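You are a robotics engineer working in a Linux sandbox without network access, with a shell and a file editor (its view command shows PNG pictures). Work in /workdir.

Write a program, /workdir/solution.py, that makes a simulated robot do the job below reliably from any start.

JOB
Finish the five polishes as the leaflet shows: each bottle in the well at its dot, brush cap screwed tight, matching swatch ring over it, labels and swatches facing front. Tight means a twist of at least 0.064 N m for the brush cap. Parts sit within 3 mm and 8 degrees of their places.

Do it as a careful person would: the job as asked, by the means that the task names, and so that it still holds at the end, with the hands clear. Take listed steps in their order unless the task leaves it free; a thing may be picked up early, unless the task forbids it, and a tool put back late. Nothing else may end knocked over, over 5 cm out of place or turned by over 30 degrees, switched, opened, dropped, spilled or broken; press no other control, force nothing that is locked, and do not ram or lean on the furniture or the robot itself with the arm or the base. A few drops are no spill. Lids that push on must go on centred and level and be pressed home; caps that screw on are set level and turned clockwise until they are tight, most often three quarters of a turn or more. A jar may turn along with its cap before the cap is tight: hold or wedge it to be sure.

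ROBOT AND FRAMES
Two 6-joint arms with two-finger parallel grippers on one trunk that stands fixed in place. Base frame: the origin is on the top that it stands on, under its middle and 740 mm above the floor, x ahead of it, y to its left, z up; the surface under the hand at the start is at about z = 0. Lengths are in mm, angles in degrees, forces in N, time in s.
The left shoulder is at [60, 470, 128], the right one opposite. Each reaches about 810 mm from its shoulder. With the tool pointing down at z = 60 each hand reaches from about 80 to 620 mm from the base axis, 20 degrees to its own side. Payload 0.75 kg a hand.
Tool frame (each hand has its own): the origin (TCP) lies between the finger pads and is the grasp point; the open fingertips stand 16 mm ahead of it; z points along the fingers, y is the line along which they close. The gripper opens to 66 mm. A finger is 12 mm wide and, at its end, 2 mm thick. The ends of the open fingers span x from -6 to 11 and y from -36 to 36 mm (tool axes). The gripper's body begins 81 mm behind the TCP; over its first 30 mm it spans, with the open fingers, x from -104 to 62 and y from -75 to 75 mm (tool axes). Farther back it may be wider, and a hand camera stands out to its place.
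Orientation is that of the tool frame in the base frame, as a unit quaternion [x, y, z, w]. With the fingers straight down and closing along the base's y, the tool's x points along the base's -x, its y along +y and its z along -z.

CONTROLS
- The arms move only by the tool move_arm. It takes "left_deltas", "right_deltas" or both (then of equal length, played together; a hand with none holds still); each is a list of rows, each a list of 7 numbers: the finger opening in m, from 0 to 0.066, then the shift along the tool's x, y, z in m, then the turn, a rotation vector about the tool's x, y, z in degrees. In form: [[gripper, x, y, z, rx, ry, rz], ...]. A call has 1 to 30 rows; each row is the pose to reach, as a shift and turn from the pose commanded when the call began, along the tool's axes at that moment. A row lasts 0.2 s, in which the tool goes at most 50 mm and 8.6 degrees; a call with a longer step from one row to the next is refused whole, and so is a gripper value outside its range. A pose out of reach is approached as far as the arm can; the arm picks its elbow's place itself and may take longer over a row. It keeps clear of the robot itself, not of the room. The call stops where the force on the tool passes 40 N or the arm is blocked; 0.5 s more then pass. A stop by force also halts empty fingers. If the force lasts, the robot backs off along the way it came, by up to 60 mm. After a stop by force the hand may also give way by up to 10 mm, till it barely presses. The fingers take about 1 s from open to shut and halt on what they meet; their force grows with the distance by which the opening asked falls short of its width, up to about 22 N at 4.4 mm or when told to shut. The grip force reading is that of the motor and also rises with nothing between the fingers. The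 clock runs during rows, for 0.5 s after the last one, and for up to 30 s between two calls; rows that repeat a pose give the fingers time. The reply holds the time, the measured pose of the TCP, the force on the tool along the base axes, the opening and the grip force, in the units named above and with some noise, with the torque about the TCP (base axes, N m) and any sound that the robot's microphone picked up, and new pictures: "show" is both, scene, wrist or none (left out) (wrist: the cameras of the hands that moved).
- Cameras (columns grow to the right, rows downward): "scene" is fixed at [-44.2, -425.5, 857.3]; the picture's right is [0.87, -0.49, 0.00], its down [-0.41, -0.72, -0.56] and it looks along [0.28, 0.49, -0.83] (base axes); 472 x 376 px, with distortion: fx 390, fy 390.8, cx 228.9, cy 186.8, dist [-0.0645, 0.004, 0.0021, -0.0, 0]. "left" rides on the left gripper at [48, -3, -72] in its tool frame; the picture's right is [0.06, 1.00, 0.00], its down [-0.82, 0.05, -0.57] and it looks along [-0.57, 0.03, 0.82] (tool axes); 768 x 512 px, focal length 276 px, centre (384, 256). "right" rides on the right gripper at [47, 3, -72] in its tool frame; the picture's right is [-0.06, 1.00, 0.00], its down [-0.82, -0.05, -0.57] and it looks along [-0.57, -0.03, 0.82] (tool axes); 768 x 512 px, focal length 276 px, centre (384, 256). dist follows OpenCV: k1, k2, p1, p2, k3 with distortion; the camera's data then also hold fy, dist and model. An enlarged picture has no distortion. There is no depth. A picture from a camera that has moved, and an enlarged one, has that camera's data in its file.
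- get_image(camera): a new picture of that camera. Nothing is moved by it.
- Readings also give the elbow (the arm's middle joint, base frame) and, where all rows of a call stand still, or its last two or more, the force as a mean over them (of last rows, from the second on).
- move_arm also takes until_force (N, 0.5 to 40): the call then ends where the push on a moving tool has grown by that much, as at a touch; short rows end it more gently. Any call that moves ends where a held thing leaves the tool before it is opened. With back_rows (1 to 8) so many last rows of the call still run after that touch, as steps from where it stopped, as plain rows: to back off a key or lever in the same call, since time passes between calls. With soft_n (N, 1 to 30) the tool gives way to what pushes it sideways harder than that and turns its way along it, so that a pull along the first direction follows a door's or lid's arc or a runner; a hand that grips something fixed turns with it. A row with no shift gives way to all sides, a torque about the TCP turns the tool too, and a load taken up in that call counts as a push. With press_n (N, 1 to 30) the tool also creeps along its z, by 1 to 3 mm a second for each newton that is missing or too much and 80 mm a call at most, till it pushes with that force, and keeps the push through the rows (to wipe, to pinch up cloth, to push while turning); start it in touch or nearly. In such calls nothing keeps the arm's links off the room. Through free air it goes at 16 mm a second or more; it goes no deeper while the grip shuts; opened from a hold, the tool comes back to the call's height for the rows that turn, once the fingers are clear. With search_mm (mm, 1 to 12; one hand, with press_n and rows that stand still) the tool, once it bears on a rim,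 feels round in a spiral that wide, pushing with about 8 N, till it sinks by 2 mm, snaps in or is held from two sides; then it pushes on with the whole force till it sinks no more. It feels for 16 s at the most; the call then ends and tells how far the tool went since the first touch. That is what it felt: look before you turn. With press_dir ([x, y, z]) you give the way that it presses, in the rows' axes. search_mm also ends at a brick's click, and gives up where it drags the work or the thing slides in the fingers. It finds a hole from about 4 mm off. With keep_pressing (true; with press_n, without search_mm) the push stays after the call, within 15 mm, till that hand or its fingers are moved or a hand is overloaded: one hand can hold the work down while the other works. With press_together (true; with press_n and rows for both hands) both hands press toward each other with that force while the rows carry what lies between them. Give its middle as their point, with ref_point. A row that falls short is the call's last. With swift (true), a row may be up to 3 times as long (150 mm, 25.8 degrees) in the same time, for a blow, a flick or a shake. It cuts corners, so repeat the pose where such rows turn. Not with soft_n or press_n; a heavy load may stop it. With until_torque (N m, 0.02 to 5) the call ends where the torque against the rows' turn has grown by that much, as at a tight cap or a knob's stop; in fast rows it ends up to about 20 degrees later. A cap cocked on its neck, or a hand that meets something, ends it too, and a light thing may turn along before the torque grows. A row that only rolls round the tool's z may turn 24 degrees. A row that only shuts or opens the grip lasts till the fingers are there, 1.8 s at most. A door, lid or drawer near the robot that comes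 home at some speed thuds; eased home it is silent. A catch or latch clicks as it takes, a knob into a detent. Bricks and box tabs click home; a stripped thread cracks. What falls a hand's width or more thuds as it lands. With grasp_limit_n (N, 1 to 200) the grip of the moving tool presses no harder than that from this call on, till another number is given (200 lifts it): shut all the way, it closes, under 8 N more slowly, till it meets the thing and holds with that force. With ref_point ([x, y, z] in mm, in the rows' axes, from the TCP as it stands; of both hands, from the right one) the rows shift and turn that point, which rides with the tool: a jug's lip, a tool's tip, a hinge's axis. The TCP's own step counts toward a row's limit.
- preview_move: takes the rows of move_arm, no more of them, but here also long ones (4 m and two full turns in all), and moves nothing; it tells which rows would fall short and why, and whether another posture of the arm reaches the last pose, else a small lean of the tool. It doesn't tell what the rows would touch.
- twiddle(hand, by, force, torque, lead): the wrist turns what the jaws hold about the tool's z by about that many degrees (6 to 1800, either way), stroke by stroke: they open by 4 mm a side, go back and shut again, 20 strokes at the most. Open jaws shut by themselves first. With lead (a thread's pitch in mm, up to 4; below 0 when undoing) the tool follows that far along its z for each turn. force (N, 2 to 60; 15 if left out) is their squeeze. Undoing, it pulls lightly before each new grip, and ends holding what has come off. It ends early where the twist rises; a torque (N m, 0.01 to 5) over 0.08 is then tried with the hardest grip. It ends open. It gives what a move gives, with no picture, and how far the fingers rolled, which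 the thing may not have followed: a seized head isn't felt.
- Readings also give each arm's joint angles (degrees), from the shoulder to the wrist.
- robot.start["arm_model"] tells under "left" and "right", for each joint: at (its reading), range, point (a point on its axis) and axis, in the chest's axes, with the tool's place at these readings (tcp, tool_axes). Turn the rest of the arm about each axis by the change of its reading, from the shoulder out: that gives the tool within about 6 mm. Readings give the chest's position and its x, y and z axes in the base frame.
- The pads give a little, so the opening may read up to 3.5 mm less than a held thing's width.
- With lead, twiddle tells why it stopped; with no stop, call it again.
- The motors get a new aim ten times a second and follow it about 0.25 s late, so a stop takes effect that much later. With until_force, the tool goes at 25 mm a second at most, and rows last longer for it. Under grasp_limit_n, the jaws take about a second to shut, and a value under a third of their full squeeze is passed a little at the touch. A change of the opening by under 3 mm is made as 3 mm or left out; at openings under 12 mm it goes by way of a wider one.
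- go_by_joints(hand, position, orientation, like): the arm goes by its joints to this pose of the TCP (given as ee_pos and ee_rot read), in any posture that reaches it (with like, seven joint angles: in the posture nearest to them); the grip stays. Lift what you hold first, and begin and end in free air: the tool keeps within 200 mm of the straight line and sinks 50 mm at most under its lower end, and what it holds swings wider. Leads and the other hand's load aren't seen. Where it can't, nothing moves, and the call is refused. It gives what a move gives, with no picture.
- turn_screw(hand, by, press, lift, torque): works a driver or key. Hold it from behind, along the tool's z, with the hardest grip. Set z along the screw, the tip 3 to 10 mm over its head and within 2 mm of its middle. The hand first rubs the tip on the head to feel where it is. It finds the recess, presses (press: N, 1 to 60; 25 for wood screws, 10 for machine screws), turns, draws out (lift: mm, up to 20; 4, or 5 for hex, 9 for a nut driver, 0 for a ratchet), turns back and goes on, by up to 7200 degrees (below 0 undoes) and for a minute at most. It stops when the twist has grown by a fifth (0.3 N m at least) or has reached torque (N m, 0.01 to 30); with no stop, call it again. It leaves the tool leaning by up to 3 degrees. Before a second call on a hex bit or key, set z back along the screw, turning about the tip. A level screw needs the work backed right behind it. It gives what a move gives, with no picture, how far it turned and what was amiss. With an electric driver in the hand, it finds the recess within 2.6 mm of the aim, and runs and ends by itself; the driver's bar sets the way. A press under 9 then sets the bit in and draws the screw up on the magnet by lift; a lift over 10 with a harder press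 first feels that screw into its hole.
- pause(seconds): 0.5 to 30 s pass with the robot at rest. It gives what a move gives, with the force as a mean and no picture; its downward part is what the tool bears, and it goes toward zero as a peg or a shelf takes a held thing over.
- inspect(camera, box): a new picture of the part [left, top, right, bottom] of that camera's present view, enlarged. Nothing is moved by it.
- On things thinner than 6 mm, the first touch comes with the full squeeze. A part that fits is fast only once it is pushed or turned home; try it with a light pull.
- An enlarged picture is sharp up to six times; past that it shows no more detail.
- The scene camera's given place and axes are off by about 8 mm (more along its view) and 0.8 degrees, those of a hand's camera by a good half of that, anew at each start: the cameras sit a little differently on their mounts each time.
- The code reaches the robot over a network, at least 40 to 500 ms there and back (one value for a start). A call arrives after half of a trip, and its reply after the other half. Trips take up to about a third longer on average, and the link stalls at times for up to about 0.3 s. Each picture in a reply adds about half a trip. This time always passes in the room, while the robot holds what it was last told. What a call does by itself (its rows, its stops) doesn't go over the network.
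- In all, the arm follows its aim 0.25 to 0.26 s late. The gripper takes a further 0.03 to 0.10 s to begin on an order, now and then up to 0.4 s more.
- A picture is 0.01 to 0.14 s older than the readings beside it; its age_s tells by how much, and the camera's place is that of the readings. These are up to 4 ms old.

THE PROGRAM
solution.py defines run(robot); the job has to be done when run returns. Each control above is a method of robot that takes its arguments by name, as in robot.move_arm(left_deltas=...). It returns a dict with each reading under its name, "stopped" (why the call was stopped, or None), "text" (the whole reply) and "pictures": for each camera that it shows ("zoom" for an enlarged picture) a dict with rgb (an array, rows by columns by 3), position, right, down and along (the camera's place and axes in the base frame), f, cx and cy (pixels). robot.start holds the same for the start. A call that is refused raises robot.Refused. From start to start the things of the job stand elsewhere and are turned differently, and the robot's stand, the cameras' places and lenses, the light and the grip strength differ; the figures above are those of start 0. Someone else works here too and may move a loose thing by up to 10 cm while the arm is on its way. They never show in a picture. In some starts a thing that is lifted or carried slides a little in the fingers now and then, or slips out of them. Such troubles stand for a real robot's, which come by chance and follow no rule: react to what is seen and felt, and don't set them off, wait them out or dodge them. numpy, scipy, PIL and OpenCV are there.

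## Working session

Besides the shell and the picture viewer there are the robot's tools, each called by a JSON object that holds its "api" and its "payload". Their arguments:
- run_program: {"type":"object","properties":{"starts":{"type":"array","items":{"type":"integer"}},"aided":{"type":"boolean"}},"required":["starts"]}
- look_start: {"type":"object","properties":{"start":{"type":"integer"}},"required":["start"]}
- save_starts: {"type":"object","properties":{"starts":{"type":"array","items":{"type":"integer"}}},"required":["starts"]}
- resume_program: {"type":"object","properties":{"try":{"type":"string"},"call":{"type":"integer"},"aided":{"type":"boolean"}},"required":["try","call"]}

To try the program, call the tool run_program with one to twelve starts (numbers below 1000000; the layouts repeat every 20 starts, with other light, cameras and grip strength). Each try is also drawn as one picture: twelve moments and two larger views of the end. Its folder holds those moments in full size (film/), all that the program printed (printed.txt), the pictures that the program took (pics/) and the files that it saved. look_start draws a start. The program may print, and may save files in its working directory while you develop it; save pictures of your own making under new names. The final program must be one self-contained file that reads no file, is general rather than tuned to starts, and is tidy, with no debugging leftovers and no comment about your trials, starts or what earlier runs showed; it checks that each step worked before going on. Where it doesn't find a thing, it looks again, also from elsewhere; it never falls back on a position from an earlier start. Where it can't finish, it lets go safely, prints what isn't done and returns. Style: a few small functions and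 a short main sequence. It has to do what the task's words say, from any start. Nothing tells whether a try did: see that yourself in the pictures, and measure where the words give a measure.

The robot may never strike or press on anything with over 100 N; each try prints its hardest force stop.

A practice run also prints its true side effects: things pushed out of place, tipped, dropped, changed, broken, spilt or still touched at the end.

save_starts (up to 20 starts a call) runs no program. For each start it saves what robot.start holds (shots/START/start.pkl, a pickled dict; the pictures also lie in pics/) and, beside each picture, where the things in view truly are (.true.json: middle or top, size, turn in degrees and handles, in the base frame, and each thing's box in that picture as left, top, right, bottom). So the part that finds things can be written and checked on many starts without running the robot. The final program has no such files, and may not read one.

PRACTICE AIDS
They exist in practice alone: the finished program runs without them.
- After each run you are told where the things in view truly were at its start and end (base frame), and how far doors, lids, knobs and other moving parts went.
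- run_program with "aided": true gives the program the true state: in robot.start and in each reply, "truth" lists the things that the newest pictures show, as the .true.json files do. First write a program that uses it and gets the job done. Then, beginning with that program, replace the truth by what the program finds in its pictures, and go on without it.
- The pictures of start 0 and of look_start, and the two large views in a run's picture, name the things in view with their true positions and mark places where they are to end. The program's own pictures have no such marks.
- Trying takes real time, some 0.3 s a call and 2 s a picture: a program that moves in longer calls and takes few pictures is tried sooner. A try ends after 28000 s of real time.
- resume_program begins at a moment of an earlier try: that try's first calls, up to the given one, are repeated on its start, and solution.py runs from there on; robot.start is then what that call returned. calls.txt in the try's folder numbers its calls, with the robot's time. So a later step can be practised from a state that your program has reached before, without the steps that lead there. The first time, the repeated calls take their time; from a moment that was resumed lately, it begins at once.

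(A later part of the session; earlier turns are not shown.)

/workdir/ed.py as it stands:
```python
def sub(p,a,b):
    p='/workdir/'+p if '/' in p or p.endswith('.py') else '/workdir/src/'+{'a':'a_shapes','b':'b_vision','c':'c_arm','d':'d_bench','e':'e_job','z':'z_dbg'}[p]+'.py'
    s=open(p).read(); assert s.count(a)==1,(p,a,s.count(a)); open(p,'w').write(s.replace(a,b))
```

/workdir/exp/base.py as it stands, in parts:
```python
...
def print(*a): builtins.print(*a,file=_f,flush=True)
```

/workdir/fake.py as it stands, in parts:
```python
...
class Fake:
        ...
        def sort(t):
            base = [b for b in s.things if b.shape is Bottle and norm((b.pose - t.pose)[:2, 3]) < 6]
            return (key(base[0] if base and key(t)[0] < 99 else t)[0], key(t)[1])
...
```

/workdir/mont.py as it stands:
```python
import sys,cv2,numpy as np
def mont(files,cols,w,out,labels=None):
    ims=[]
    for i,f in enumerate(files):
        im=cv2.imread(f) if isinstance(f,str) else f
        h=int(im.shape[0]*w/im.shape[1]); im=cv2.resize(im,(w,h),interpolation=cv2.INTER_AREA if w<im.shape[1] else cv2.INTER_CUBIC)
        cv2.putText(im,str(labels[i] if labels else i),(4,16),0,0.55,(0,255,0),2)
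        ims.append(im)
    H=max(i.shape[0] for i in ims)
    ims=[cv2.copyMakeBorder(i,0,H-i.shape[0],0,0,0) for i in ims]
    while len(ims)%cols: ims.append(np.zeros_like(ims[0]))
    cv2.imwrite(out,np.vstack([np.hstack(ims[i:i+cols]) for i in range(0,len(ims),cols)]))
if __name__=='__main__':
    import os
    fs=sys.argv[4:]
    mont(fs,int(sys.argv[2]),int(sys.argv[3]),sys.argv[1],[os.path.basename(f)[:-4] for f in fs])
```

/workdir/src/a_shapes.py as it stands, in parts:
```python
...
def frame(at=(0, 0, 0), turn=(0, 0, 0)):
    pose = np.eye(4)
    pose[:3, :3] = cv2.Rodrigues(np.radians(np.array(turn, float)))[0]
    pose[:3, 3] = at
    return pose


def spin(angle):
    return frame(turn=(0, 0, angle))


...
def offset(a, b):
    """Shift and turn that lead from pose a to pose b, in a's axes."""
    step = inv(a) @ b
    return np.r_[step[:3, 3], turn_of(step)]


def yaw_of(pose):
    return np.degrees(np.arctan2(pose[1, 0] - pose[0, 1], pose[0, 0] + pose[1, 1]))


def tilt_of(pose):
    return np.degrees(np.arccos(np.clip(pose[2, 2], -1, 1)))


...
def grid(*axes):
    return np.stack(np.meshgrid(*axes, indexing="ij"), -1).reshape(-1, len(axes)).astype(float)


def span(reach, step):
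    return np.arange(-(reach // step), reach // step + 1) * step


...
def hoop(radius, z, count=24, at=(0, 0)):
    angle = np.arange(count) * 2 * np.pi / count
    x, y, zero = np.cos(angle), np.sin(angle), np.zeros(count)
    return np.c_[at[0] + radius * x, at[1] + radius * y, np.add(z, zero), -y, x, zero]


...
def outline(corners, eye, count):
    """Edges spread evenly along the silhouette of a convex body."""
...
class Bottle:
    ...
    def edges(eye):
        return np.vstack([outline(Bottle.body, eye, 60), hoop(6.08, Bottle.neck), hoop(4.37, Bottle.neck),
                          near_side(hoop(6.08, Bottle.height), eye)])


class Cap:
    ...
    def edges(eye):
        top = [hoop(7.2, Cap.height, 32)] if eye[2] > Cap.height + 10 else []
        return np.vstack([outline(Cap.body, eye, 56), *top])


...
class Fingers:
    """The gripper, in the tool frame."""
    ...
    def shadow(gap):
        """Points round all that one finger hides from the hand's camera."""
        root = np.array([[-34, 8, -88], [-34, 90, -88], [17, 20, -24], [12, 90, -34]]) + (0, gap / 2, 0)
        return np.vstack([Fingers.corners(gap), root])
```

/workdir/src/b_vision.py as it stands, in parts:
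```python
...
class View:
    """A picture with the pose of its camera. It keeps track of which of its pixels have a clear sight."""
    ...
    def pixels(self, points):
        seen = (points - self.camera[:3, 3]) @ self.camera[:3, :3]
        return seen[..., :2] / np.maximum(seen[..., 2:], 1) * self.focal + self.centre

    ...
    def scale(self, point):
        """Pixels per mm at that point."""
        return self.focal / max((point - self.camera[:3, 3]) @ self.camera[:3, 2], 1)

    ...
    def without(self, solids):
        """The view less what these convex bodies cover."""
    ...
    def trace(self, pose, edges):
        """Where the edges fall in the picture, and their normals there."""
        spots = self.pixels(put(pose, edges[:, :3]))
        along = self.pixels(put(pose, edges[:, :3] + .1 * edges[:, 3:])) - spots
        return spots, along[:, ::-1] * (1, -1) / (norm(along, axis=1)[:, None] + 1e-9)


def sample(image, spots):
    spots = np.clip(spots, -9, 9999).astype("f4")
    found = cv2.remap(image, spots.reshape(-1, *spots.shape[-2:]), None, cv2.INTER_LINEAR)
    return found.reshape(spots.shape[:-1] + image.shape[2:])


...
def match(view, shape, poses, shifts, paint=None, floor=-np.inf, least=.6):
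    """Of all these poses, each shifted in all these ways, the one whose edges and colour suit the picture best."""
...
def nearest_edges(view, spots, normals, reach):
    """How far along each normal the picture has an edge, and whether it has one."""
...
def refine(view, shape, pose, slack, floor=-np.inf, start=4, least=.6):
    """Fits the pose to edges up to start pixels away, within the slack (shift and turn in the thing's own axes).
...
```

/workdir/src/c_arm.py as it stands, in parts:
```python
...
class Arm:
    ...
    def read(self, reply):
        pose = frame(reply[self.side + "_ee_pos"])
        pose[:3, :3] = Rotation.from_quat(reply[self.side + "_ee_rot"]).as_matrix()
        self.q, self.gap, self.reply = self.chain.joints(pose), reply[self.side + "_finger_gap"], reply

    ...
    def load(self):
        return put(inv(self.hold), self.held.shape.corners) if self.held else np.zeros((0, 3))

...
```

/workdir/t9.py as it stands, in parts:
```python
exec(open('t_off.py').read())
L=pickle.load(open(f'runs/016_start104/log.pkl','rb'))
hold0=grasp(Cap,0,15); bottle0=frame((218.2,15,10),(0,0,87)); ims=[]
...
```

View /workdir/view/m.png

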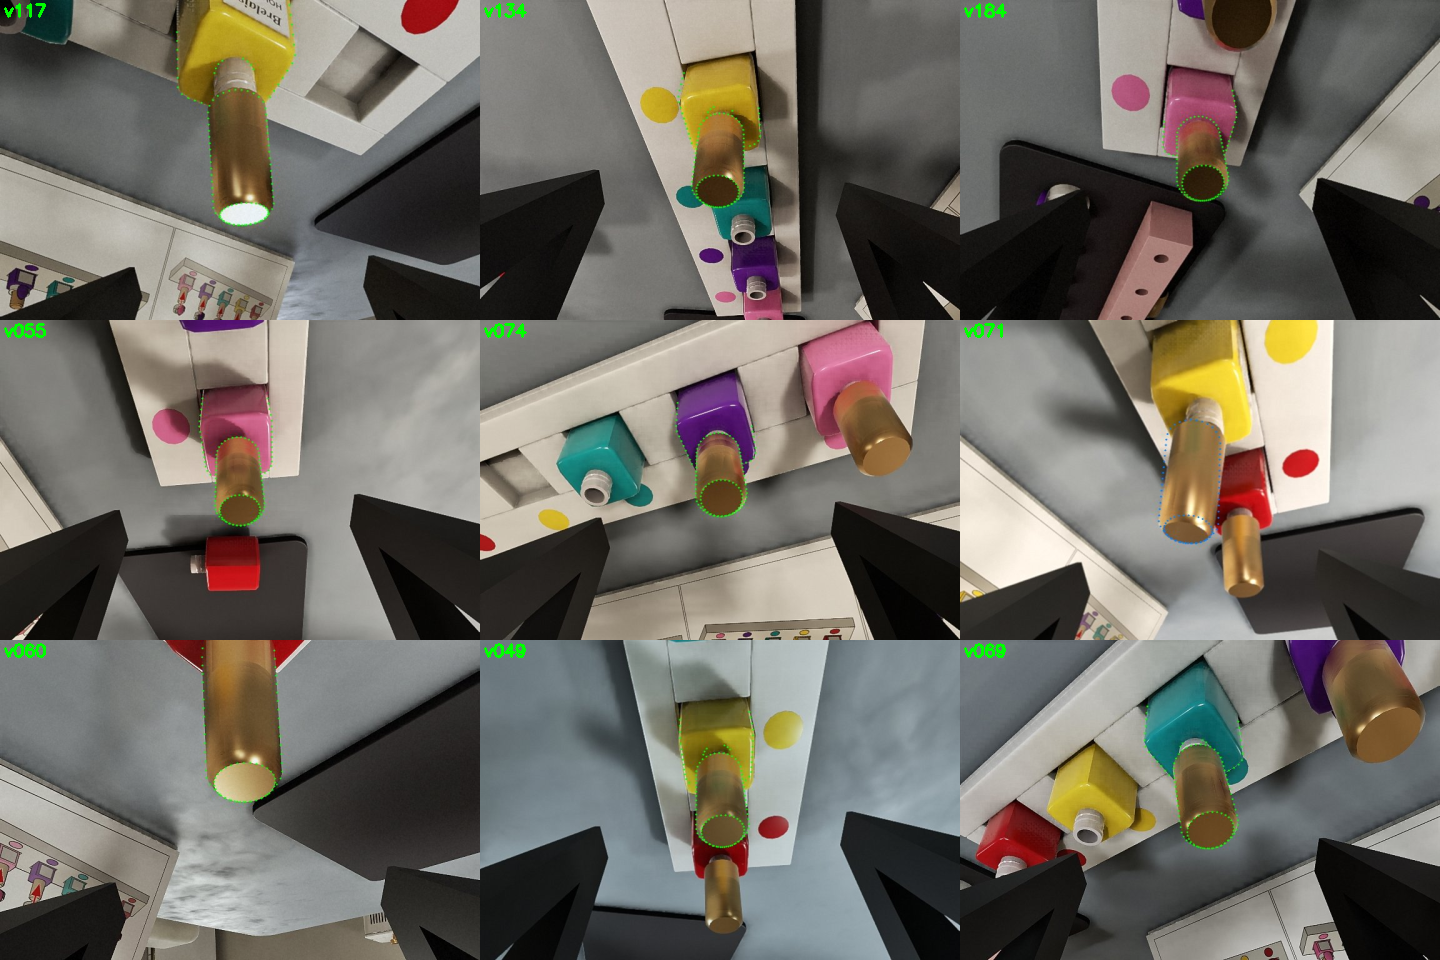

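```bash
cd /workdir && for s in 125 139; do echo == $s; grep -v -e spot -e settle runs/019_start$s/log.txt | awk '/seat_cap (yellow|red)/{f=1} /seat_cap teal/{f=0} f' | grep -e 'in hand' -e 'see ' -e lowered -e TROUBLE -e hovering -e gap -e END| sed -n "$([ $s = 125 ] && echo '44,66' || echo '1,24')p" | cut -c1-120; done; python3 mont.py view/m.png 3 480 runs/019_start125/v063.jpg runs/019_start125/v064.jpg runs/019_start125/v065.jpg runs/019_start139/v050.jpg runs/019_start139/v054.jpg runs/019_start139/v064.jpg
```

```text
== 125
 360 c235 v58 see red bottle 0.92 [-0.19  0.74 -0.29  0.26  0.13 -0.36]
 360 c235 v58 hovering [1.12 2.44 8.79] felt -1.10
 366 c240 v59 in hand gold cap 0.82 [ 0.16  0.01  0.17 -0.07 -1.99 -0.23]
 366 c240 v59 see red bottle 0.94 [ 0.21 -0.69 -0.11 -0.39 -0.75  0.16]
 375 c246 v60 see gold cap 0.97 [ 0.33 -0.33  0.25 -0.15  0.03 -0.23]
 375 c246 v60 see red bottle 0.22 [-0.85  0.56 -0.18  0.19 -0.12  0.31]
 375 c246 v60 TROUBLE the cap has not slipped over the neck
 385 c251 v61 TROUBLE neither hand can take the gold cap
 388 c253 v61 TROUBLE neither hand can take the gold cap
 390 c255 v61 TROUBLE neither hand can take the gold cap
 392 c257 v61 TROUBLE neither hand can take the gold cap
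 394 c259 v61 TROUBLE neither hand can take the gold cap
 405 c266 v62 see gold cap 0.86 [-1.28  0.12  0.79 -0.11 -0.05 -0.53]
 412 c270 v62 gap 16.80 [ 1.88  0.87  0.87 -0.32  0.04  0.12]
 414 c271 v62 END 5.39 [ 62.6   53.14  45.6   17.08  59.47 -40.67]
 417 c273 v63 in hand gold cap 0.56 [  0.08   1.03  -0.93 -16.82  -2.21   0.29]
 417 c273 v63 see yellow bottle 0.91 [ 0.23 -1.21 -0.09 -1.08  0.36  1.11]
 426 c280 v63 lowered 20 [1.85 0.97 1.39] [1.5, -0.1, 4.3]
 428 c281 v63 lowered 10 [2.66 2.76 3.56] [1.1, 3.0, 6.0]
 428 c282 v64 in hand gold cap 0.59 [ 0.26  4.71 -1.97  8.89 -1.84 -0.4 ]
 428 c282 v64 see yellow bottle 0.92 [-1.06 -0.25  0.35  0.57  2.73 -0.75]
 428 c282 v64 hovering [ 2.62  8.98 11.41] felt inf
 428 c282 v64 TROUBLE the brush has missed the bottle
== 139
 427 c220 v49 see gold cap 0.89 [-0.76 -3.11  3.47  0.03 -0.31  1.62]
 437 c227 v49 gap 16.80 [ 1.46 -0.47  0.25 -0.11  0.42  0.05]
 439 c228 v49 END 9.64 [-56.55  16.5  114.19  66.6   30.85 -98.49]
 443 c230 v50 in hand gold cap 0.67 [ 4.15 -4.29 -1.67 -0.48  0.15  0.12]
 443 c230 v50 see red bottle 0.91 [ 0.63 -0.67 -0.58 -0.2  -0.28 -0.18]
 447 c232 v50 lowered 20 [ 1.82 -1.59  4.49] [-1.3, 0.2, 9.5]
 449 c233 v50 lowered 10 [ 7.34 -4.04 13.81] [0.7, 0.2, 16.5]
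 449 c233 v50 TROUBLE the gold cap does not go in
 452 c235 v50 END 9.10 [-57.4   15.7  114.85  65.77  31.56 -97.79]
 453 c237 v51 in hand gold cap 0.44 [-0.09  0.18  0.93  0.63  0.26 -0.01]
 453 c237 v51 see red bottle 0.87 [ 0.1  -0.72  0.03 -0.04 -0.04 -0.17]
 457 c239 v51 lowered 20 [ 0.13  0.01 -0.61] [1.1, -0.7, 3.7]
 458 c240 v51 lowered 10 [ 1.95 -0.88  2.62] [-1.9, 0.9, 7.6]
 458 c241 v52 in hand gold cap 0.62 [-3.19  3.68  2.   10.33  9.92 -0.09]
 458 c241 v52 see red bottle 0.92 [ 0.61  0.11 -0.05 -0.12 -0.    0.08]
 458 c241 v52 hovering [-2.83  0.88 14.45] felt inf
 464 c244 v53 in hand gold cap 0.39 [-4.69  4.7   3.35  1.51  2.04  0.23]
 464 c244 v53 see red bottle 0.27 [ 0.26 -0.26 -0.75 -0.37  0.23  1.31]
 466 c246 v54 in hand gold cap 0.60 [-5.45  5.7   4.49 -2.12 -4.32 -0.09]
 466 c246 v54 see red bottle 0.89 [ 0.01 -0.77 -0.44 -0.24  0.01  1.15]
 466 c246 v54 hovering [-7.94  0.91 14.85] felt -0.76
 466 c246 v54 TROUBLE the brush has missed the bottle
 470 c248 v54 END 13.49 [ -59.52   19.25  119.06   92.59   35.44 -128.05]
 471 c250 v55 in hand gold cap 0.52 [ 2.16 -2.01 -3.72 14.12 13.27 -0.57]
```

View /workdir/view/m.png

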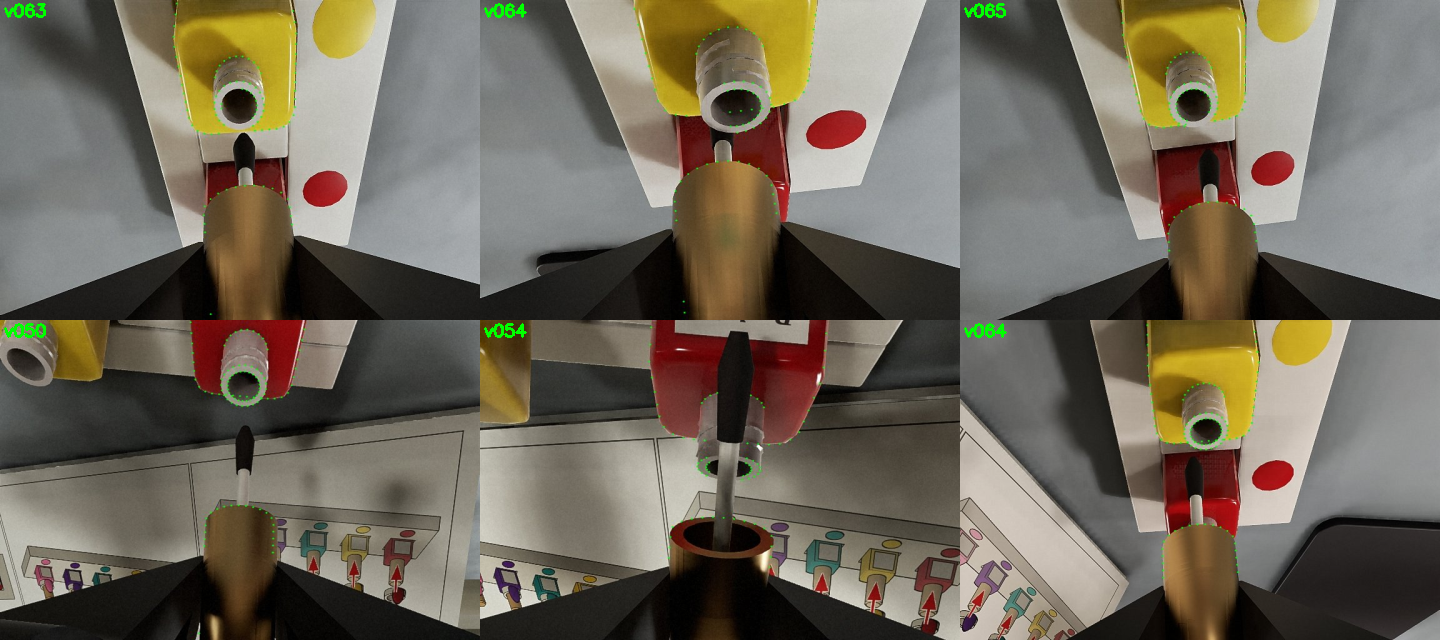

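```bash
cd /workdir && for s in 123 136 139; do echo == $s; grep -v -e settle runs/019_start$s/log.txt | grep -m1 -B4 -A22 'STOPPED' | cut -c1-135; done; echo; grep -A12 'seat_cap pink' runs/019_start130/log.txt | head -8 | cut -c1-120; grep 'gold cap (' runs/019_start130/log.txt
```

```text
== 123
 283 c181 v40 PLAN red bottle 0 2.69 left lean 0.00 [-42.86  10.47 118.87   4.74  53.59  41.97]
 286 c183 v41 see red bottle 0.98 [ 1.14  1.68  1.49  0.18 -0.35  0.63]
 292 c188 v41 gap 28.90 [-0.09  0.4   0.11 -0.12 -0.18 -0.11]
 294 c189 v41 END 2.50 [-55.95  25.42  97.46   3.68  60.42  28.25]
 296 c190 v41 STOPPED left stopped in row 5 (left hand): the held thing left the tool; the commanded pose is now the measured one
 296 c190 v41 TROUBLE stopped in row 5 (left hand): the held thing left the tool; the commanded pose is now the measured one
 299 c193 v41 ===== stand_bottle red
 302 c195 v42 spot red bottle 0 0.47 [322.16 328.95   5.61]
 302 c195 v42 spot red bottle 1 0.60 [339.64 343.32  18.05]
 302 c195 v42 spot red bottle 2 0.20 [315.44 324.9   20.22]
 302 c195 v42 spot red bottle 3 0.48 [331.89 338.63  34.94]
 306 c197 v43 spot red bottle 0 0.49 [320.54 328.23   9.49]
 306 c197 v43 spot red bottle 1 0.49 [338.46 343.29  18.55]
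 306 c197 v43 spot red bottle 2 0.54 [316.98 326.33  19.07]
 306 c197 v43 spot red bottle 3 0.51 [339.35 346.19  34.61]
 311 c199 v44 spot red bottle 0 0.55 [323.   328.8    5.41]
 311 c199 v44 spot red bottle 1 0.58 [349.11 317.38  17.5 ]
 311 c199 v44 spot red bottle 2 0.49 [318.5  320.71  18.11]
 311 c199 v44 spot red bottle 3 0.56 [343.26 304.91  35.35]
 316 c201 v45 spot red bottle 0 0.43 [319.12 330.82   6.68]
 316 c201 v45 spot red bottle 1 0.68 [340.11 342.61  18.93]
 316 c201 v45 see red bottle 0.69 [-0.14  0.24  0.05  0.41  0.13  0.61]
 316 c201 v45   red bottle (array([340., 343.,  19.]), -47, 92, False)
 316 c201 v45 PLAN red bottle 40 21.73 left lean 52.00 [-55.61  19.46 123.04  56.14  55.87  50.25]
 323 c203 v46 see red bottle 0.61 [  0.18  -2.36  -8.37   0.89   0.46 -11.37]
 332 c210 v46 STOPPED left stopped in row 5 (left hand): the force on the tool passed its limit at 48 N (the readings are from after th
 332 c210 v46 TROUBLE stopped in row 5 (left hand): the force on the tool passed its limit at 48 N (the readings are from after the sto
== 136
  42 c25 v11 ===== stand_bottle red
  42 c25 v11 PLAN red bottle 40 3.13 left lean 0.00 [-43.81  23.38  99.47  -2.45  56.61  37.04]
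  47 c27 v12 see red bottle 0.97 [-2.89  1.38 -4.1  -0.06 -0.41 -0.16]
  53 c31 v12 gap 28.90 [-0.23  0.55  1.77  0.05  0.12  0.11]
  58 c33 v12 STOPPED left stopped in row 8 (left hand): the held thing left the tool; the commanded pose is now the measured one
  58 c33 v12 TROUBLE stopped in row 8 (left hand): the held thing left the tool; the commanded pose is now the measured one
  60 c36 v12 ===== stand_bottle red
  64 c38 v13 spot red bottle 0 0.25 [324.36 160.33   7.18]
  64 c38 v13 spot red bottle 1 0.69 [307.73 164.69  21.94]
  64 c38 v13 see red bottle 0.72 [-0.58  1.83 -0.84  0.49 -0.02  0.15]
  64 c38 v13   red bottle (array([307., 164.,  24.]), 84, 91, False)
  64 c38 v13 TROUBLE neither hand can take the red bottle
  68 c40 v13 ===== stand_bottle red
  68 c40 v13 TROUBLE neither hand can take the red bottle
  72 c42 v13 ===== stand_bottle red
  72 c42 v13 TROUBLE neither hand can take the red bottle
  75 c44 v13 ===== stand_bottle red
  75 c44 v13 TROUBLE neither hand can take the red bottle
  78 c46 v13 ===== stand_bottle red
  78 c46 v13 TROUBLE neither hand can take the red bottle
  86 c51 v13 ===== stand_bottle yellow
  86 c51 v13 PLAN yellow bottle 40 3.21 left lean 0.00 [-27.18  21.35 102.95  -2.04  55.15 -25.48]
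  89 c53 v14 see yellow bottle 0.02 [-8.05  5.42  1.14  0.01  0.02  5.94]
  89 c53 v14 TROUBLE the yellow bottle is no longer where it was
  91 c55 v14 ===== stand_bottle yellow
  93 c57 v15 spot yellow bottle 0 0.94 [389.39 337.52   9.9 ]
  93 c57 v15 see yellow bottle 0.95 [-0.23  0.3   0.86  0.17  0.09 -0.43]
== 139
 212 c110 v26 PLAN yellow bottle 0 2.96 left lean 0.00 [-15.76  10.56 118.4   -0.82  50.2   12.3 ]
 216 c112 v27 see yellow bottle 0.97 [ 0.11  0.65 -0.26  0.01  0.24 -0.39]
 228 c120 v27 gap 28.80 [ 0.91  0.31  0.86  0.22 -0.2  -0.27]
 230 c121 v27 END 2.87 [-49.22  38.56  75.75  -1.26  65.03 -35.99]
 232 c122 v27 STOPPED left stopped in row 6 (left hand): the held thing left the tool; the commanded pose is now the measured one
 232 c122 v27 TROUBLE stopped in row 6 (left hand): the held thing left the tool; the commanded pose is now the measured one
 236 c125 v27 ===== stand_bottle yellow
 237 c127 v28 spot yellow bottle 0 0.34 [327.02 424.4    7.38]
 237 c127 v28 spot yellow bottle 1 0.52 [313.32 447.85  18.41]
 237 c127 v28 spot yellow bottle 2 0.34 [324.44 414.26  21.34]
 237 c127 v28 spot yellow bottle 3 0.55 [310.87 441.27  34.4 ]
 242 c129 v29 spot yellow bottle 0 0.27 [621.44 111.8    5.62]
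 242 c129 v29 spot yellow bottle 1 0.53 [348.46 443.42  19.56]
 242 c129 v29 spot yellow bottle 2 0.27 [327.47 412.89  22.28]
 242 c129 v29 spot yellow bottle 3 0.47 [330.6  397.04  38.12]
 246 c131 v30 spot yellow bottle 0 0.13 [545.71 224.12   5.83]
 246 c131 v30 spot yellow bottle 1 0.43 [348.26 437.46  17.57]
 246 c131 v30 spot yellow bottle 2 0.14 [304.86 405.42  20.38]
 246 c131 v30 spot yellow bottle 3 0.46 [328.54 398.18  36.31]
 250 c133 v31 spot yellow bottle 0 0.32 [336.18 424.24   4.79]
 250 c133 v31 spot yellow bottle 1 0.70 [332.61 408.1   21.21]
 250 c133 v31 see yellow bottle 0.71 [ 0.07  0.93  0.   -0.26  0.24  0.28]
 250 c133 v31   yellow bottle (array([333., 408.,  22.]), -159, 85, False)
 250 c133 v31 PLAN yellow bottle 40 21.73 left lean 45.00 [ 24.5   10.99 133.62 -54.14  53.3  -47.04]
 259 c135 v32 see yellow bottle 0.59 [ 2.94  1.85 -3.26  4.85 -0.87 -4.53]
 268 c141 v32 gap 29.70 [ 1.21 -2.37 -0.01  0.38  0.41 -0.17]
 282 c145 v33 in hand yellow bottle 0.67 [ 0.03 -2.65 -1.05  5.58 -0.84  0.74]

 420 c334 v79 ===== seat_cap pink
 420 c334 v79 TROUBLE neither hand can take the gold cap
 422 c336 v79 ===== seat_cap pink
 422 c336 v79 TROUBLE neither hand can take the gold cap
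 424 c338 v79 ===== seat_cap pink
 424 c338 v79 TROUBLE neither hand can take the gold cap
 425 c340 v79 ===== seat_cap pink
 425 c340 v79 TROUBLE neither hand can take the gold cap
 224 c157 v37   gold cap (array([ 332., -342.,   37.]), 0, 0, True)
 224 c157 v37   gold cap (array([ 330., -295.,   38.]), 0, 0, True)
 224 c157 v37   gold cap (array([ 327., -249.,   38.]), 0, 0, True)
 224 c157 v37   gold cap (array([ 358., -154.,   12.]), -122, 91, True)
 224 c157 v37   gold cap (array([ 326., -202.,   37.]), 0, 0, True)
```

```bash
cd /workdir && python3 mont.py view/m.png 3 480 runs/019_start123/v042.jpg runs/019_start123/v046.jpg runs/019_start136/v013.jpg runs/019_start139/v028.jpg runs/019_start139/v032.jpg runs/019_start139/v033.jpg  runs/019_start130/v03{5,6,7}.jpg; grep 'spot gold' runs/019_start130/log.txt
```

```text
 220 c153 v35 spot gold cap 0 0.88 [ 332.46 -341.69   36.6 ]
 220 c153 v35 spot gold cap 0 0.83 [ 329.59 -295.24   37.55]
 220 c153 v35 spot gold cap 0 0.82 [ 326.91 -248.92   37.53]
 220 c153 v35 spot gold cap 0 0.12 [ 324.59 -511.81   38.69]
 220 c153 v35 spot gold cap 0 0.12 [ 324.59 -511.81   38.69]
 220 c153 v35 spot gold cap 1 0.60 [ 357.78 -153.85   12.26]
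 220 c153 v35 spot gold cap 1 0.31 [ 359.25 -599.93   13.11]
 222 c155 v36 spot gold cap 0 0.00 [ 324.53 -552.81   38.84]
 222 c155 v36 spot gold cap 1 0.51 [ 359.33 -603.48   14.33]
 224 c157 v37 spot gold cap 0 0.97 [ 325.72 -201.77   37.16]
```

View /workdir/view/m.png

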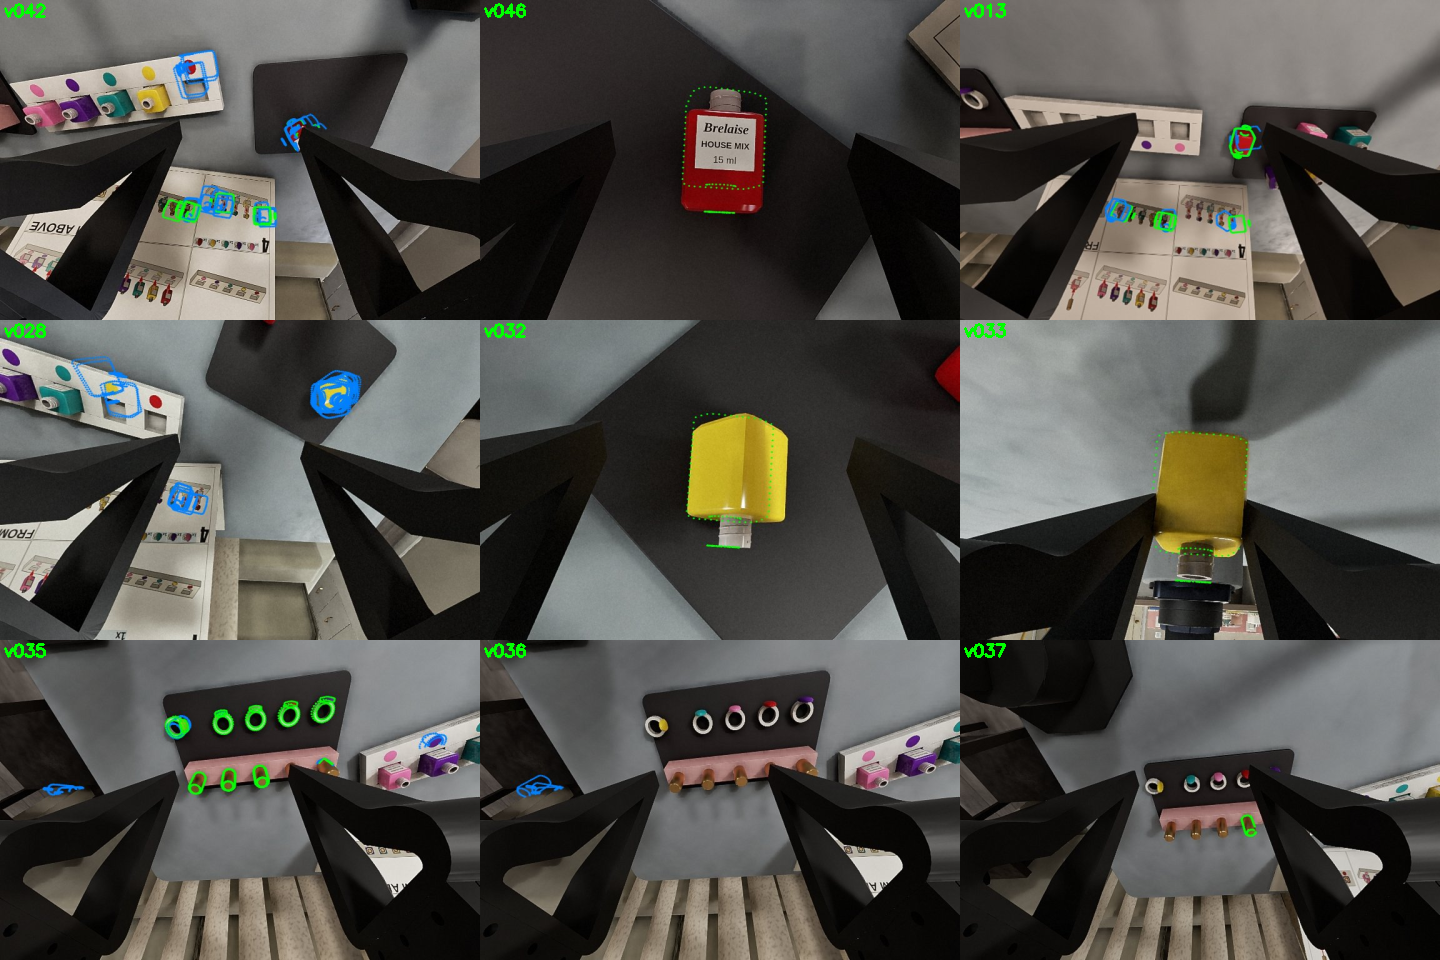

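```bash
cd /workdir && ls runs/019_start130/pics | head -8; ls runs/019_start130/pics | wc -l; cat > rv.py <<'EOF'
"""Replay of logged views with the present sources."""
import pickle, glob, sys, time, os, re
for f in ('a_shapes','b_vision','c_arm','d_bench','e_job'): exec(open(f'/workdir/src/{f}.py').read())
np.set_printoptions(precision=2,suppress=True,linewidth=170)
from mont import mont
class _D:
    def __getattr__(s,n): return lambda *a,**k:None
DBG=_D()
_logs={}
def log(run):
    d=glob.glob(f'/workdir/runs/{run}')[0]
    if d not in _logs:
        L=pickle.load(open(d+'/log.pkl','rb')); L['dir']=d; L['pics']=sorted(p for p in glob.glob(d+'/pics/*.png') if not os.path.basename(p).startswith('000'))
        L['pics'].sort(key=lambda p:int(os.path.basename(p).split('_')[0])); _logs[d]=L
    return _logs[d]
def view(run,i,fingers=True):
    L=log(run); v=L['views'][i]; rgb=cv2.imread(L['pics'][i])[...,::-1].copy()
    V=View({'rgb':rgb,**v['lens']},v['camera'],v['zoom'])
    if fingers: V=V.without(put(v['tool'],Fingers.shadow(v['gap'])*(1,s,1)) for s in (1,-1))
    return V,v
def draw(V,items,crop=None):
    im=(V.rgb*(.7+.3*V.clear[...,None]))[...,::-1].astype('u1').copy(); k=1
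    if crop is not None:
        c=V.pixels(crop[0]); k=512/(2*crop[1]*V.scale(crop[0])); im=cv2.warpAffine(im,np.array([[k,0,256-k*c[0]],[0,k,256-k*c[1]]]),(512,512),flags=cv2.INTER_CUBIC)
    for n,(shape,pose) in enumerate(items):
        uv=V.trace(pose,shape.edges(V.eye(pose)))[0]
        if crop is not None: uv=(uv-c)*k+256
        for u in uv[(abs(uv)<2000).all(1)]: cv2.circle(im,tuple(int(a*8) for a in u),9,[(0,255,0),(255,160,0),(255,0,255)][n%3],-1,cv2.LINE_AA,3)
    return im
def lines(run): return open(log(run)['dir']+'/log.txt').read().split('\n')
RUNS19=[f'019_start{s}' for s in (121,123,124,125,130,132,136,139)]
EOF
python3 - <<'EOF'
exec(open('/workdir/rv.py').read())
ims=[];lab=[]
for run in RUNS19:
    L=log(run); print(run,len(L['views']),len(L['pics']))
    seen=set()
    for i,v in enumerate(L['views']):
        if v['held'] is not None and 5<=v['held']<10 and v['held'] not in seen and len(ims)<12:
            seen.add(v['held'])
            if len(seen) in (1,3):
                V,_=view(run,i,False); pose=v['tool']@inv(v['hold']); ims.append(draw(V,[(Cap,pose)],(put(pose,(0,0,-8)),24))); lab.append(f'{run[-3:]} v{i} lean {tilt_of(v["hold"]@DOWN):.0f}')
mont(ims,4,360,'view/m.png',lab)
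EOF
```

```text
000_left.json
000_left.png
000_right.json
000_right.png
000_scene.json
000_scene.png
004_right.json
004_right.png
222
019_start121 135 135
019_start123 216 216
019_start124 122 122
019_start125 112 112
019_start130 108 108
019_start132 135 135
019_start136 123 123
019_start139 125 125
```

View /workdir/view/m.png

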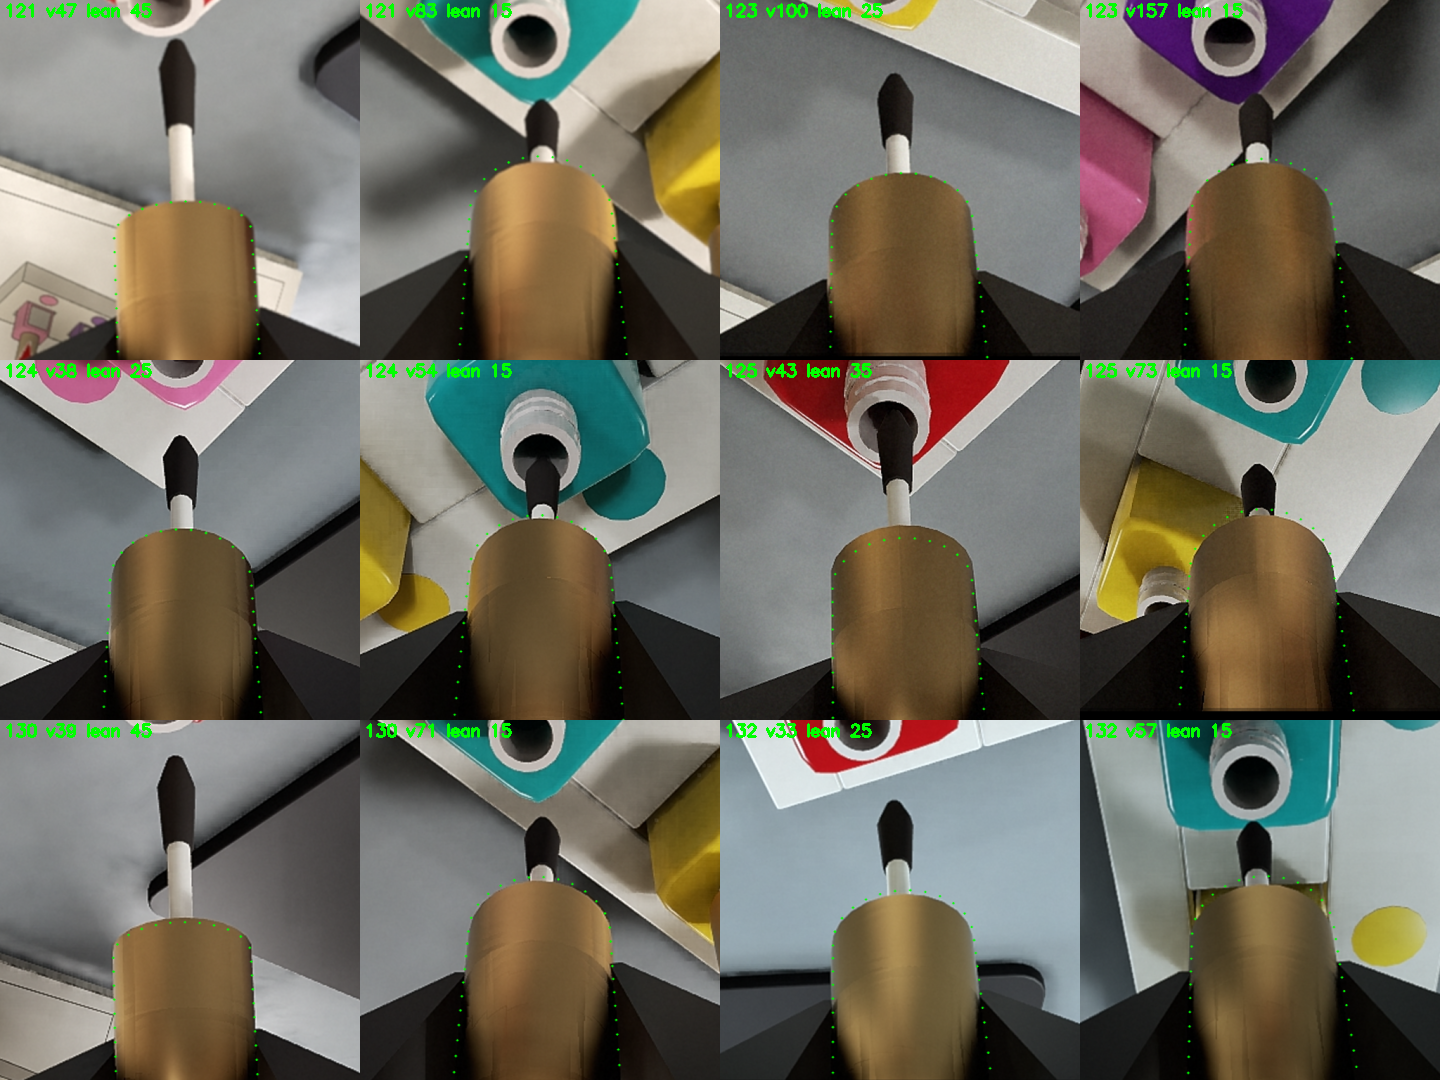

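```bash
cd /workdir && python3 - <<'EOF'
exec(open('/workdir/rv.py').read())
for run,i in (('019_start130',39),('019_start121',47),('019_start139',50),('019_start139',51),('019_start139',54),('019_start125',43)):
    V,v=view(run,i); pose=v['tool']@inv(v['hold'])
    eye=V.eye(pose); print(run,i,'eye',eye,'elev %.0f'%np.degrees(np.arctan2(eye[2]+14,norm(eye[:2]))))
    p2=match(V,Cap,[pose],grid(span(5,.3),[0],span(5,.3))@v['tool'][:3,:3].T,least=.1); p2,f=refine(V,Cap,p2,(.7,.7,2,.2,.2,1),least=.1); print(offset(pose,p2),f)
    side=np.cross((0,0,1),V.eye(p2)); side/=norm(side); out=[]
    for z in np.arange(-6,-30,-1.):
        s=np.arange(-4.5,4.5,.05); c=sample(V.image,V.pixels(put(p2,s[:,None]*side+(0,0,z)))[None])[0].max(1)
        d=np.where(c<60)[0]; out.append('%d:%.2f'%(z,(s[d[-1]]-s[d[0]])/2) if len(d) else '%d:-'%z)
    print(' '.join(out))
EOF
```

```text
019_start130 39 eye [-90.85   6.92  44.49] elev 33
[ 1.49  0.04 -1.39  0.02  0.    0.  ] 0.7727272727272727
-6:- -7:- -8:0.22 -9:0.77 -10:1.17 -11:0.82 -12:0.12 -13:0.67 -14:1.40 -15:3.22 -16:3.32 -17:3.35 -18:2.10 -19:2.15 -20:2.22 -21:2.27 -22:2.35 -23:2.42 -24:2.47 -25:2.35 -26:2.00 -27:1.65 -28:1.30 -29:0.87
019_start121 47 eye [-87.34   4.36  43.32] elev 33
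[ 3.97 -0.31 -2.32 -0.01  0.    0.03] 0.6818181818181818
-6:- -7:- -8:- -9:- -10:- -11:- -12:- -13:- -14:- -15:- -16:- -17:1.85 -18:1.90 -19:1.95 -20:2.00 -21:2.05 -22:2.12 -23:2.17 -24:2.30 -25:2.30 -26:2.20 -27:1.85 -28:1.50 -29:1.12
019_start139 50 eye [-58.34  54.63  45.96] elev 37
[ 3.44 -2.9  -0.86  0.03 -0.03 -0.02] 0.5454545454545454
-6:- -7:- -8:- -9:- -10:- -11:- -12:- -13:- -14:- -15:1.90 -16:2.02 -17:2.07 -18:2.15 -19:2.20 -20:2.30 -21:2.35 -22:2.40 -23:2.45 -24:2.60 -25:2.65 -26:3.32 -27:4.47 -28:4.47 -29:4.47
019_start139 51 eye [-62.49  58.66  47.96] elev 36
[-2.32  2.69  3.11  0.01 -0.01 -0.01] 0.6842105263157895
-6:- -7:- -8:- -9:- -10:- -11:- -12:- -13:- -14:- -15:- -16:- -17:- -18:- -19:2.02 -20:2.07 -21:2.15 -22:3.82 -23:3.87 -24:4.47 -25:4.47 -26:4.47 -27:3.10 -28:3.10 -29:3.10
019_start139 54 eye [-65.53  61.27  24.57] elev 23
[-2.74  2.48  2.65 -0.   -0.01  0.05] 0.7058823529411765
-6:0.35 -7:0.20 -8:- -9:- -10:- -11:3.50 -12:3.65 -13:2.25 -14:0.20 -15:- -16:- -17:2.40 -18:2.47 -19:2.50 -20:2.60 -21:2.70 -22:2.80 -23:2.87 -24:2.92 -25:3.02 -26:3.07 -27:3.07 -28:3.10 -29:3.10
019_start125 43 eye [-69.82   1.89  56.75] elev 45
[-1.36  0.09 -0.58 -0.02 -0.   -0.05] 1.0
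-6:- -7:- -8:- -9:- -10:- -11:- -12:- -13:- -14:- -15:1.85 -16:1.92 -17:1.97 -18:2.05 -19:2.05 -20:2.12 -21:2.20 -22:2.30 -23:2.40 -24:2.57 -25:2.77 -26:2.80 -27:3.07 -28:3.20 -29:3.17
```

```bash
cd /workdir && python3 - <<'EOF'
exec(open('/workdir/rv.py').read())
data=[]
for run in RUNS19:
    seen=set()
    for i,v in enumerate(log(run)['views']):
        if v['held'] is not None and 5<=v['held']<10 and v['held'] not in seen:
            seen.add(v['held']); V,_=view(run,i); pose=v['tool']@inv(v['hold']); pose=pose@spin(yaw_of(inv(pose)@v['tool']@DOWN)); data.append((run,i,V,pose,v))
print(len(data))
def model(p):
    tuft=np.vstack([hoop(p[0],p[1],16),hoop(p[2],p[3],16),hoop(p[4],p[5],16)])[:,:3]
    class M(Cap):
        @staticmethod
        def edges(eye):
            e=outline(tuft,eye,30); return np.vstack([outline(Cap.body,eye,110),e[e[:,2]<-9*(eye[2]+15)/norm(eye[:2])-1]])
    return M
p=np.array([1.85,-15,2.5,-24,.6,-28]); M=model(p); fits=[]
for run,i,V,pose,v in data:
    pad=v['tool']@frame(Cap.pad)
    g=match(V,M,[pad@frame(turn=(0,a,0))@inv(pad)@pose for a in span(6,1.5)],grid(span(4,.5),[0],span(4,.5))@pad[:3,:3].T,least=.2)
    q,f=refine(V,M,g,(2,.5,2,.7,2,.1),least=.2,start=2); fits.append(q)
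    print(run[-3:],i,'lean %.0f'%tilt_of(v['hold']@DOWN),'%.2f'%f,offset(pose,q))
def score(p):
    M=model(p); t=0
    for (run,i,V,pose,v),q in zip(data,fits):
        q,f=refine(V,M,q,(2,.5,2,.7,2,.1),least=.2,start=1); e=M.edges(V.eye(q)); s,n=V.trace(q,e); m,fo=nearest_edges(V,s,n,3); ok=(sample(V.clear,s)>.5)&(e[:,2]<-3)
        t+=np.mean(np.where(fo,np.minimum(abs(m),1.5),1.5)[ok]**2)
    return t/len(data)
best=score(p)
for rnd in range(2):
  for k,st in enumerate((.1,.5,.1,.5,.15)):
    for sg in (1,-1):
        while True:
            q=p.copy(); q[k]+=sg*st/(1+rnd); s=score(q)
            if s<best: p,best=q,s
            else: break
  print(p,best)
EOF
```

```text
34
121 47 lean 45 0.93 [-0.01  0.27 -0.26  0.19  1.26 -0.  ]
121 54 lean 25 0.83 [ 3.14 -0.02 -1.1   0.38  0.85 -0.01]
121 83 lean 15 0.90 [ 0.31  0.29  0.62  0.11  0.33 -0.  ]
121 91 lean 15 0.84 [-0.86  0.21  1.84 -0.17 -0.57 -0.  ]
123 100 lean 25 0.94 [-1.28 -0.2   1.19  0.07  0.65 -0.  ]
123 147 lean 15 0.93 [ 0.61 -0.4   1.3  -0.37  0.2   0.  ]
123 157 lean 15 0.89 [-1.05 -0.29  2.09  0.09  0.42 -0.  ]
123 167 lean 15 0.83 [-1.79 -0.36  1.05 -0.18  0.91  0.  ]
124 38 lean 25 0.88 [-0.26  0.28  0.01 -0.15  0.98  0.  ]
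124 49 lean 15 0.89 [0.62 0.42 1.06 0.28 0.18 0.  ]
124 54 lean 15 0.89 [0.04 0.28 0.51 0.02 0.26 0.  ]
124 79 lean 15 0.83 [ 0.1   0.23  1.41 -0.23  0.63  0.  ]
125 43 lean 35 0.91 [-1.77  0.1  -0.36 -0.17  1.26  0.  ]
125 63 lean 25 0.84 [ 1.29  0.    1.46 -0.21  0.58  0.  ]
125 73 lean 15 0.85 [ 0.31  0.03  0.61 -0.16  0.47  0.  ]
125 80 lean 15 0.84 [ 0.48  0.05  0.41 -0.07  0.64 -0.  ]
125 93 lean 15 0.92 [-0.67  0.14  1.79  0.14 -0.   -0.  ]
130 39 lean 45 0.84 [-0.9   0.06 -0.19  0.02  0.93 -0.  ]
130 52 lean 35 0.82 [ 0.72  0.09  0.99  0.07  0.74 -0.  ]
130 71 lean 15 0.92 [-0.15  0.09  0.99  0.15  0.27  0.  ]
130 76 lean 15 0.85 [-0.86  0.08  0.91  0.3   0.48  0.  ]
132 33 lean 25 0.84 [ 0.37 -0.15  0.17  0.13  0.72 -0.  ]
132 46 lean 15 0.87 [-0.07 -0.28  0.83  0.4   0.89  0.  ]
132 57 lean 15 0.90 [ 0.05 -0.28  1.54 -0.08  0.38 -0.  ]
132 71 lean 15 0.84 [-0.66 -0.34  0.41 -0.22  0.42  0.  ]
132 76 lean 65 0.94 [ 0.66 -0.2  -0.11  0.25  0.34 -0.  ]
136 51 lean 15 0.88 [-1.43  0.16 -0.52 -0.06  0.64  0.  ]
136 57 lean 15 0.92 [-0.91  0.17 -0.08 -0.15  1.6   0.  ]
136 86 lean 15 0.87 [-0.94  0.22  0.45 -0.17  1.29  0.  ]
139 50 lean 45 0.96 [ 1.27  0.27  1.08 -0.28  0.7   0.  ]
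139 64 lean 35 0.94 [-0.34 -0.69 -0.35 -0.03  0.47 -0.  ]
139 73 lean 25 0.67 [ 6.26  0.13 -5.39  0.04 -6.72  0.  ]
139 82 lean 15 0.97 [-1.09 -0.66  0.85 -0.33  0.66  0.  ]
139 95 lean 15 0.95 [ 0.78 -0.58  1.79 -0.02 -0.1   0.  ]
[  2.05 -16.     2.5  -23.5    0.9  -28.  ] 0.41142339813512924
[  2.1  -16.     2.55 -23.75   0.97 -28.  ] 0.3807423737239934
```

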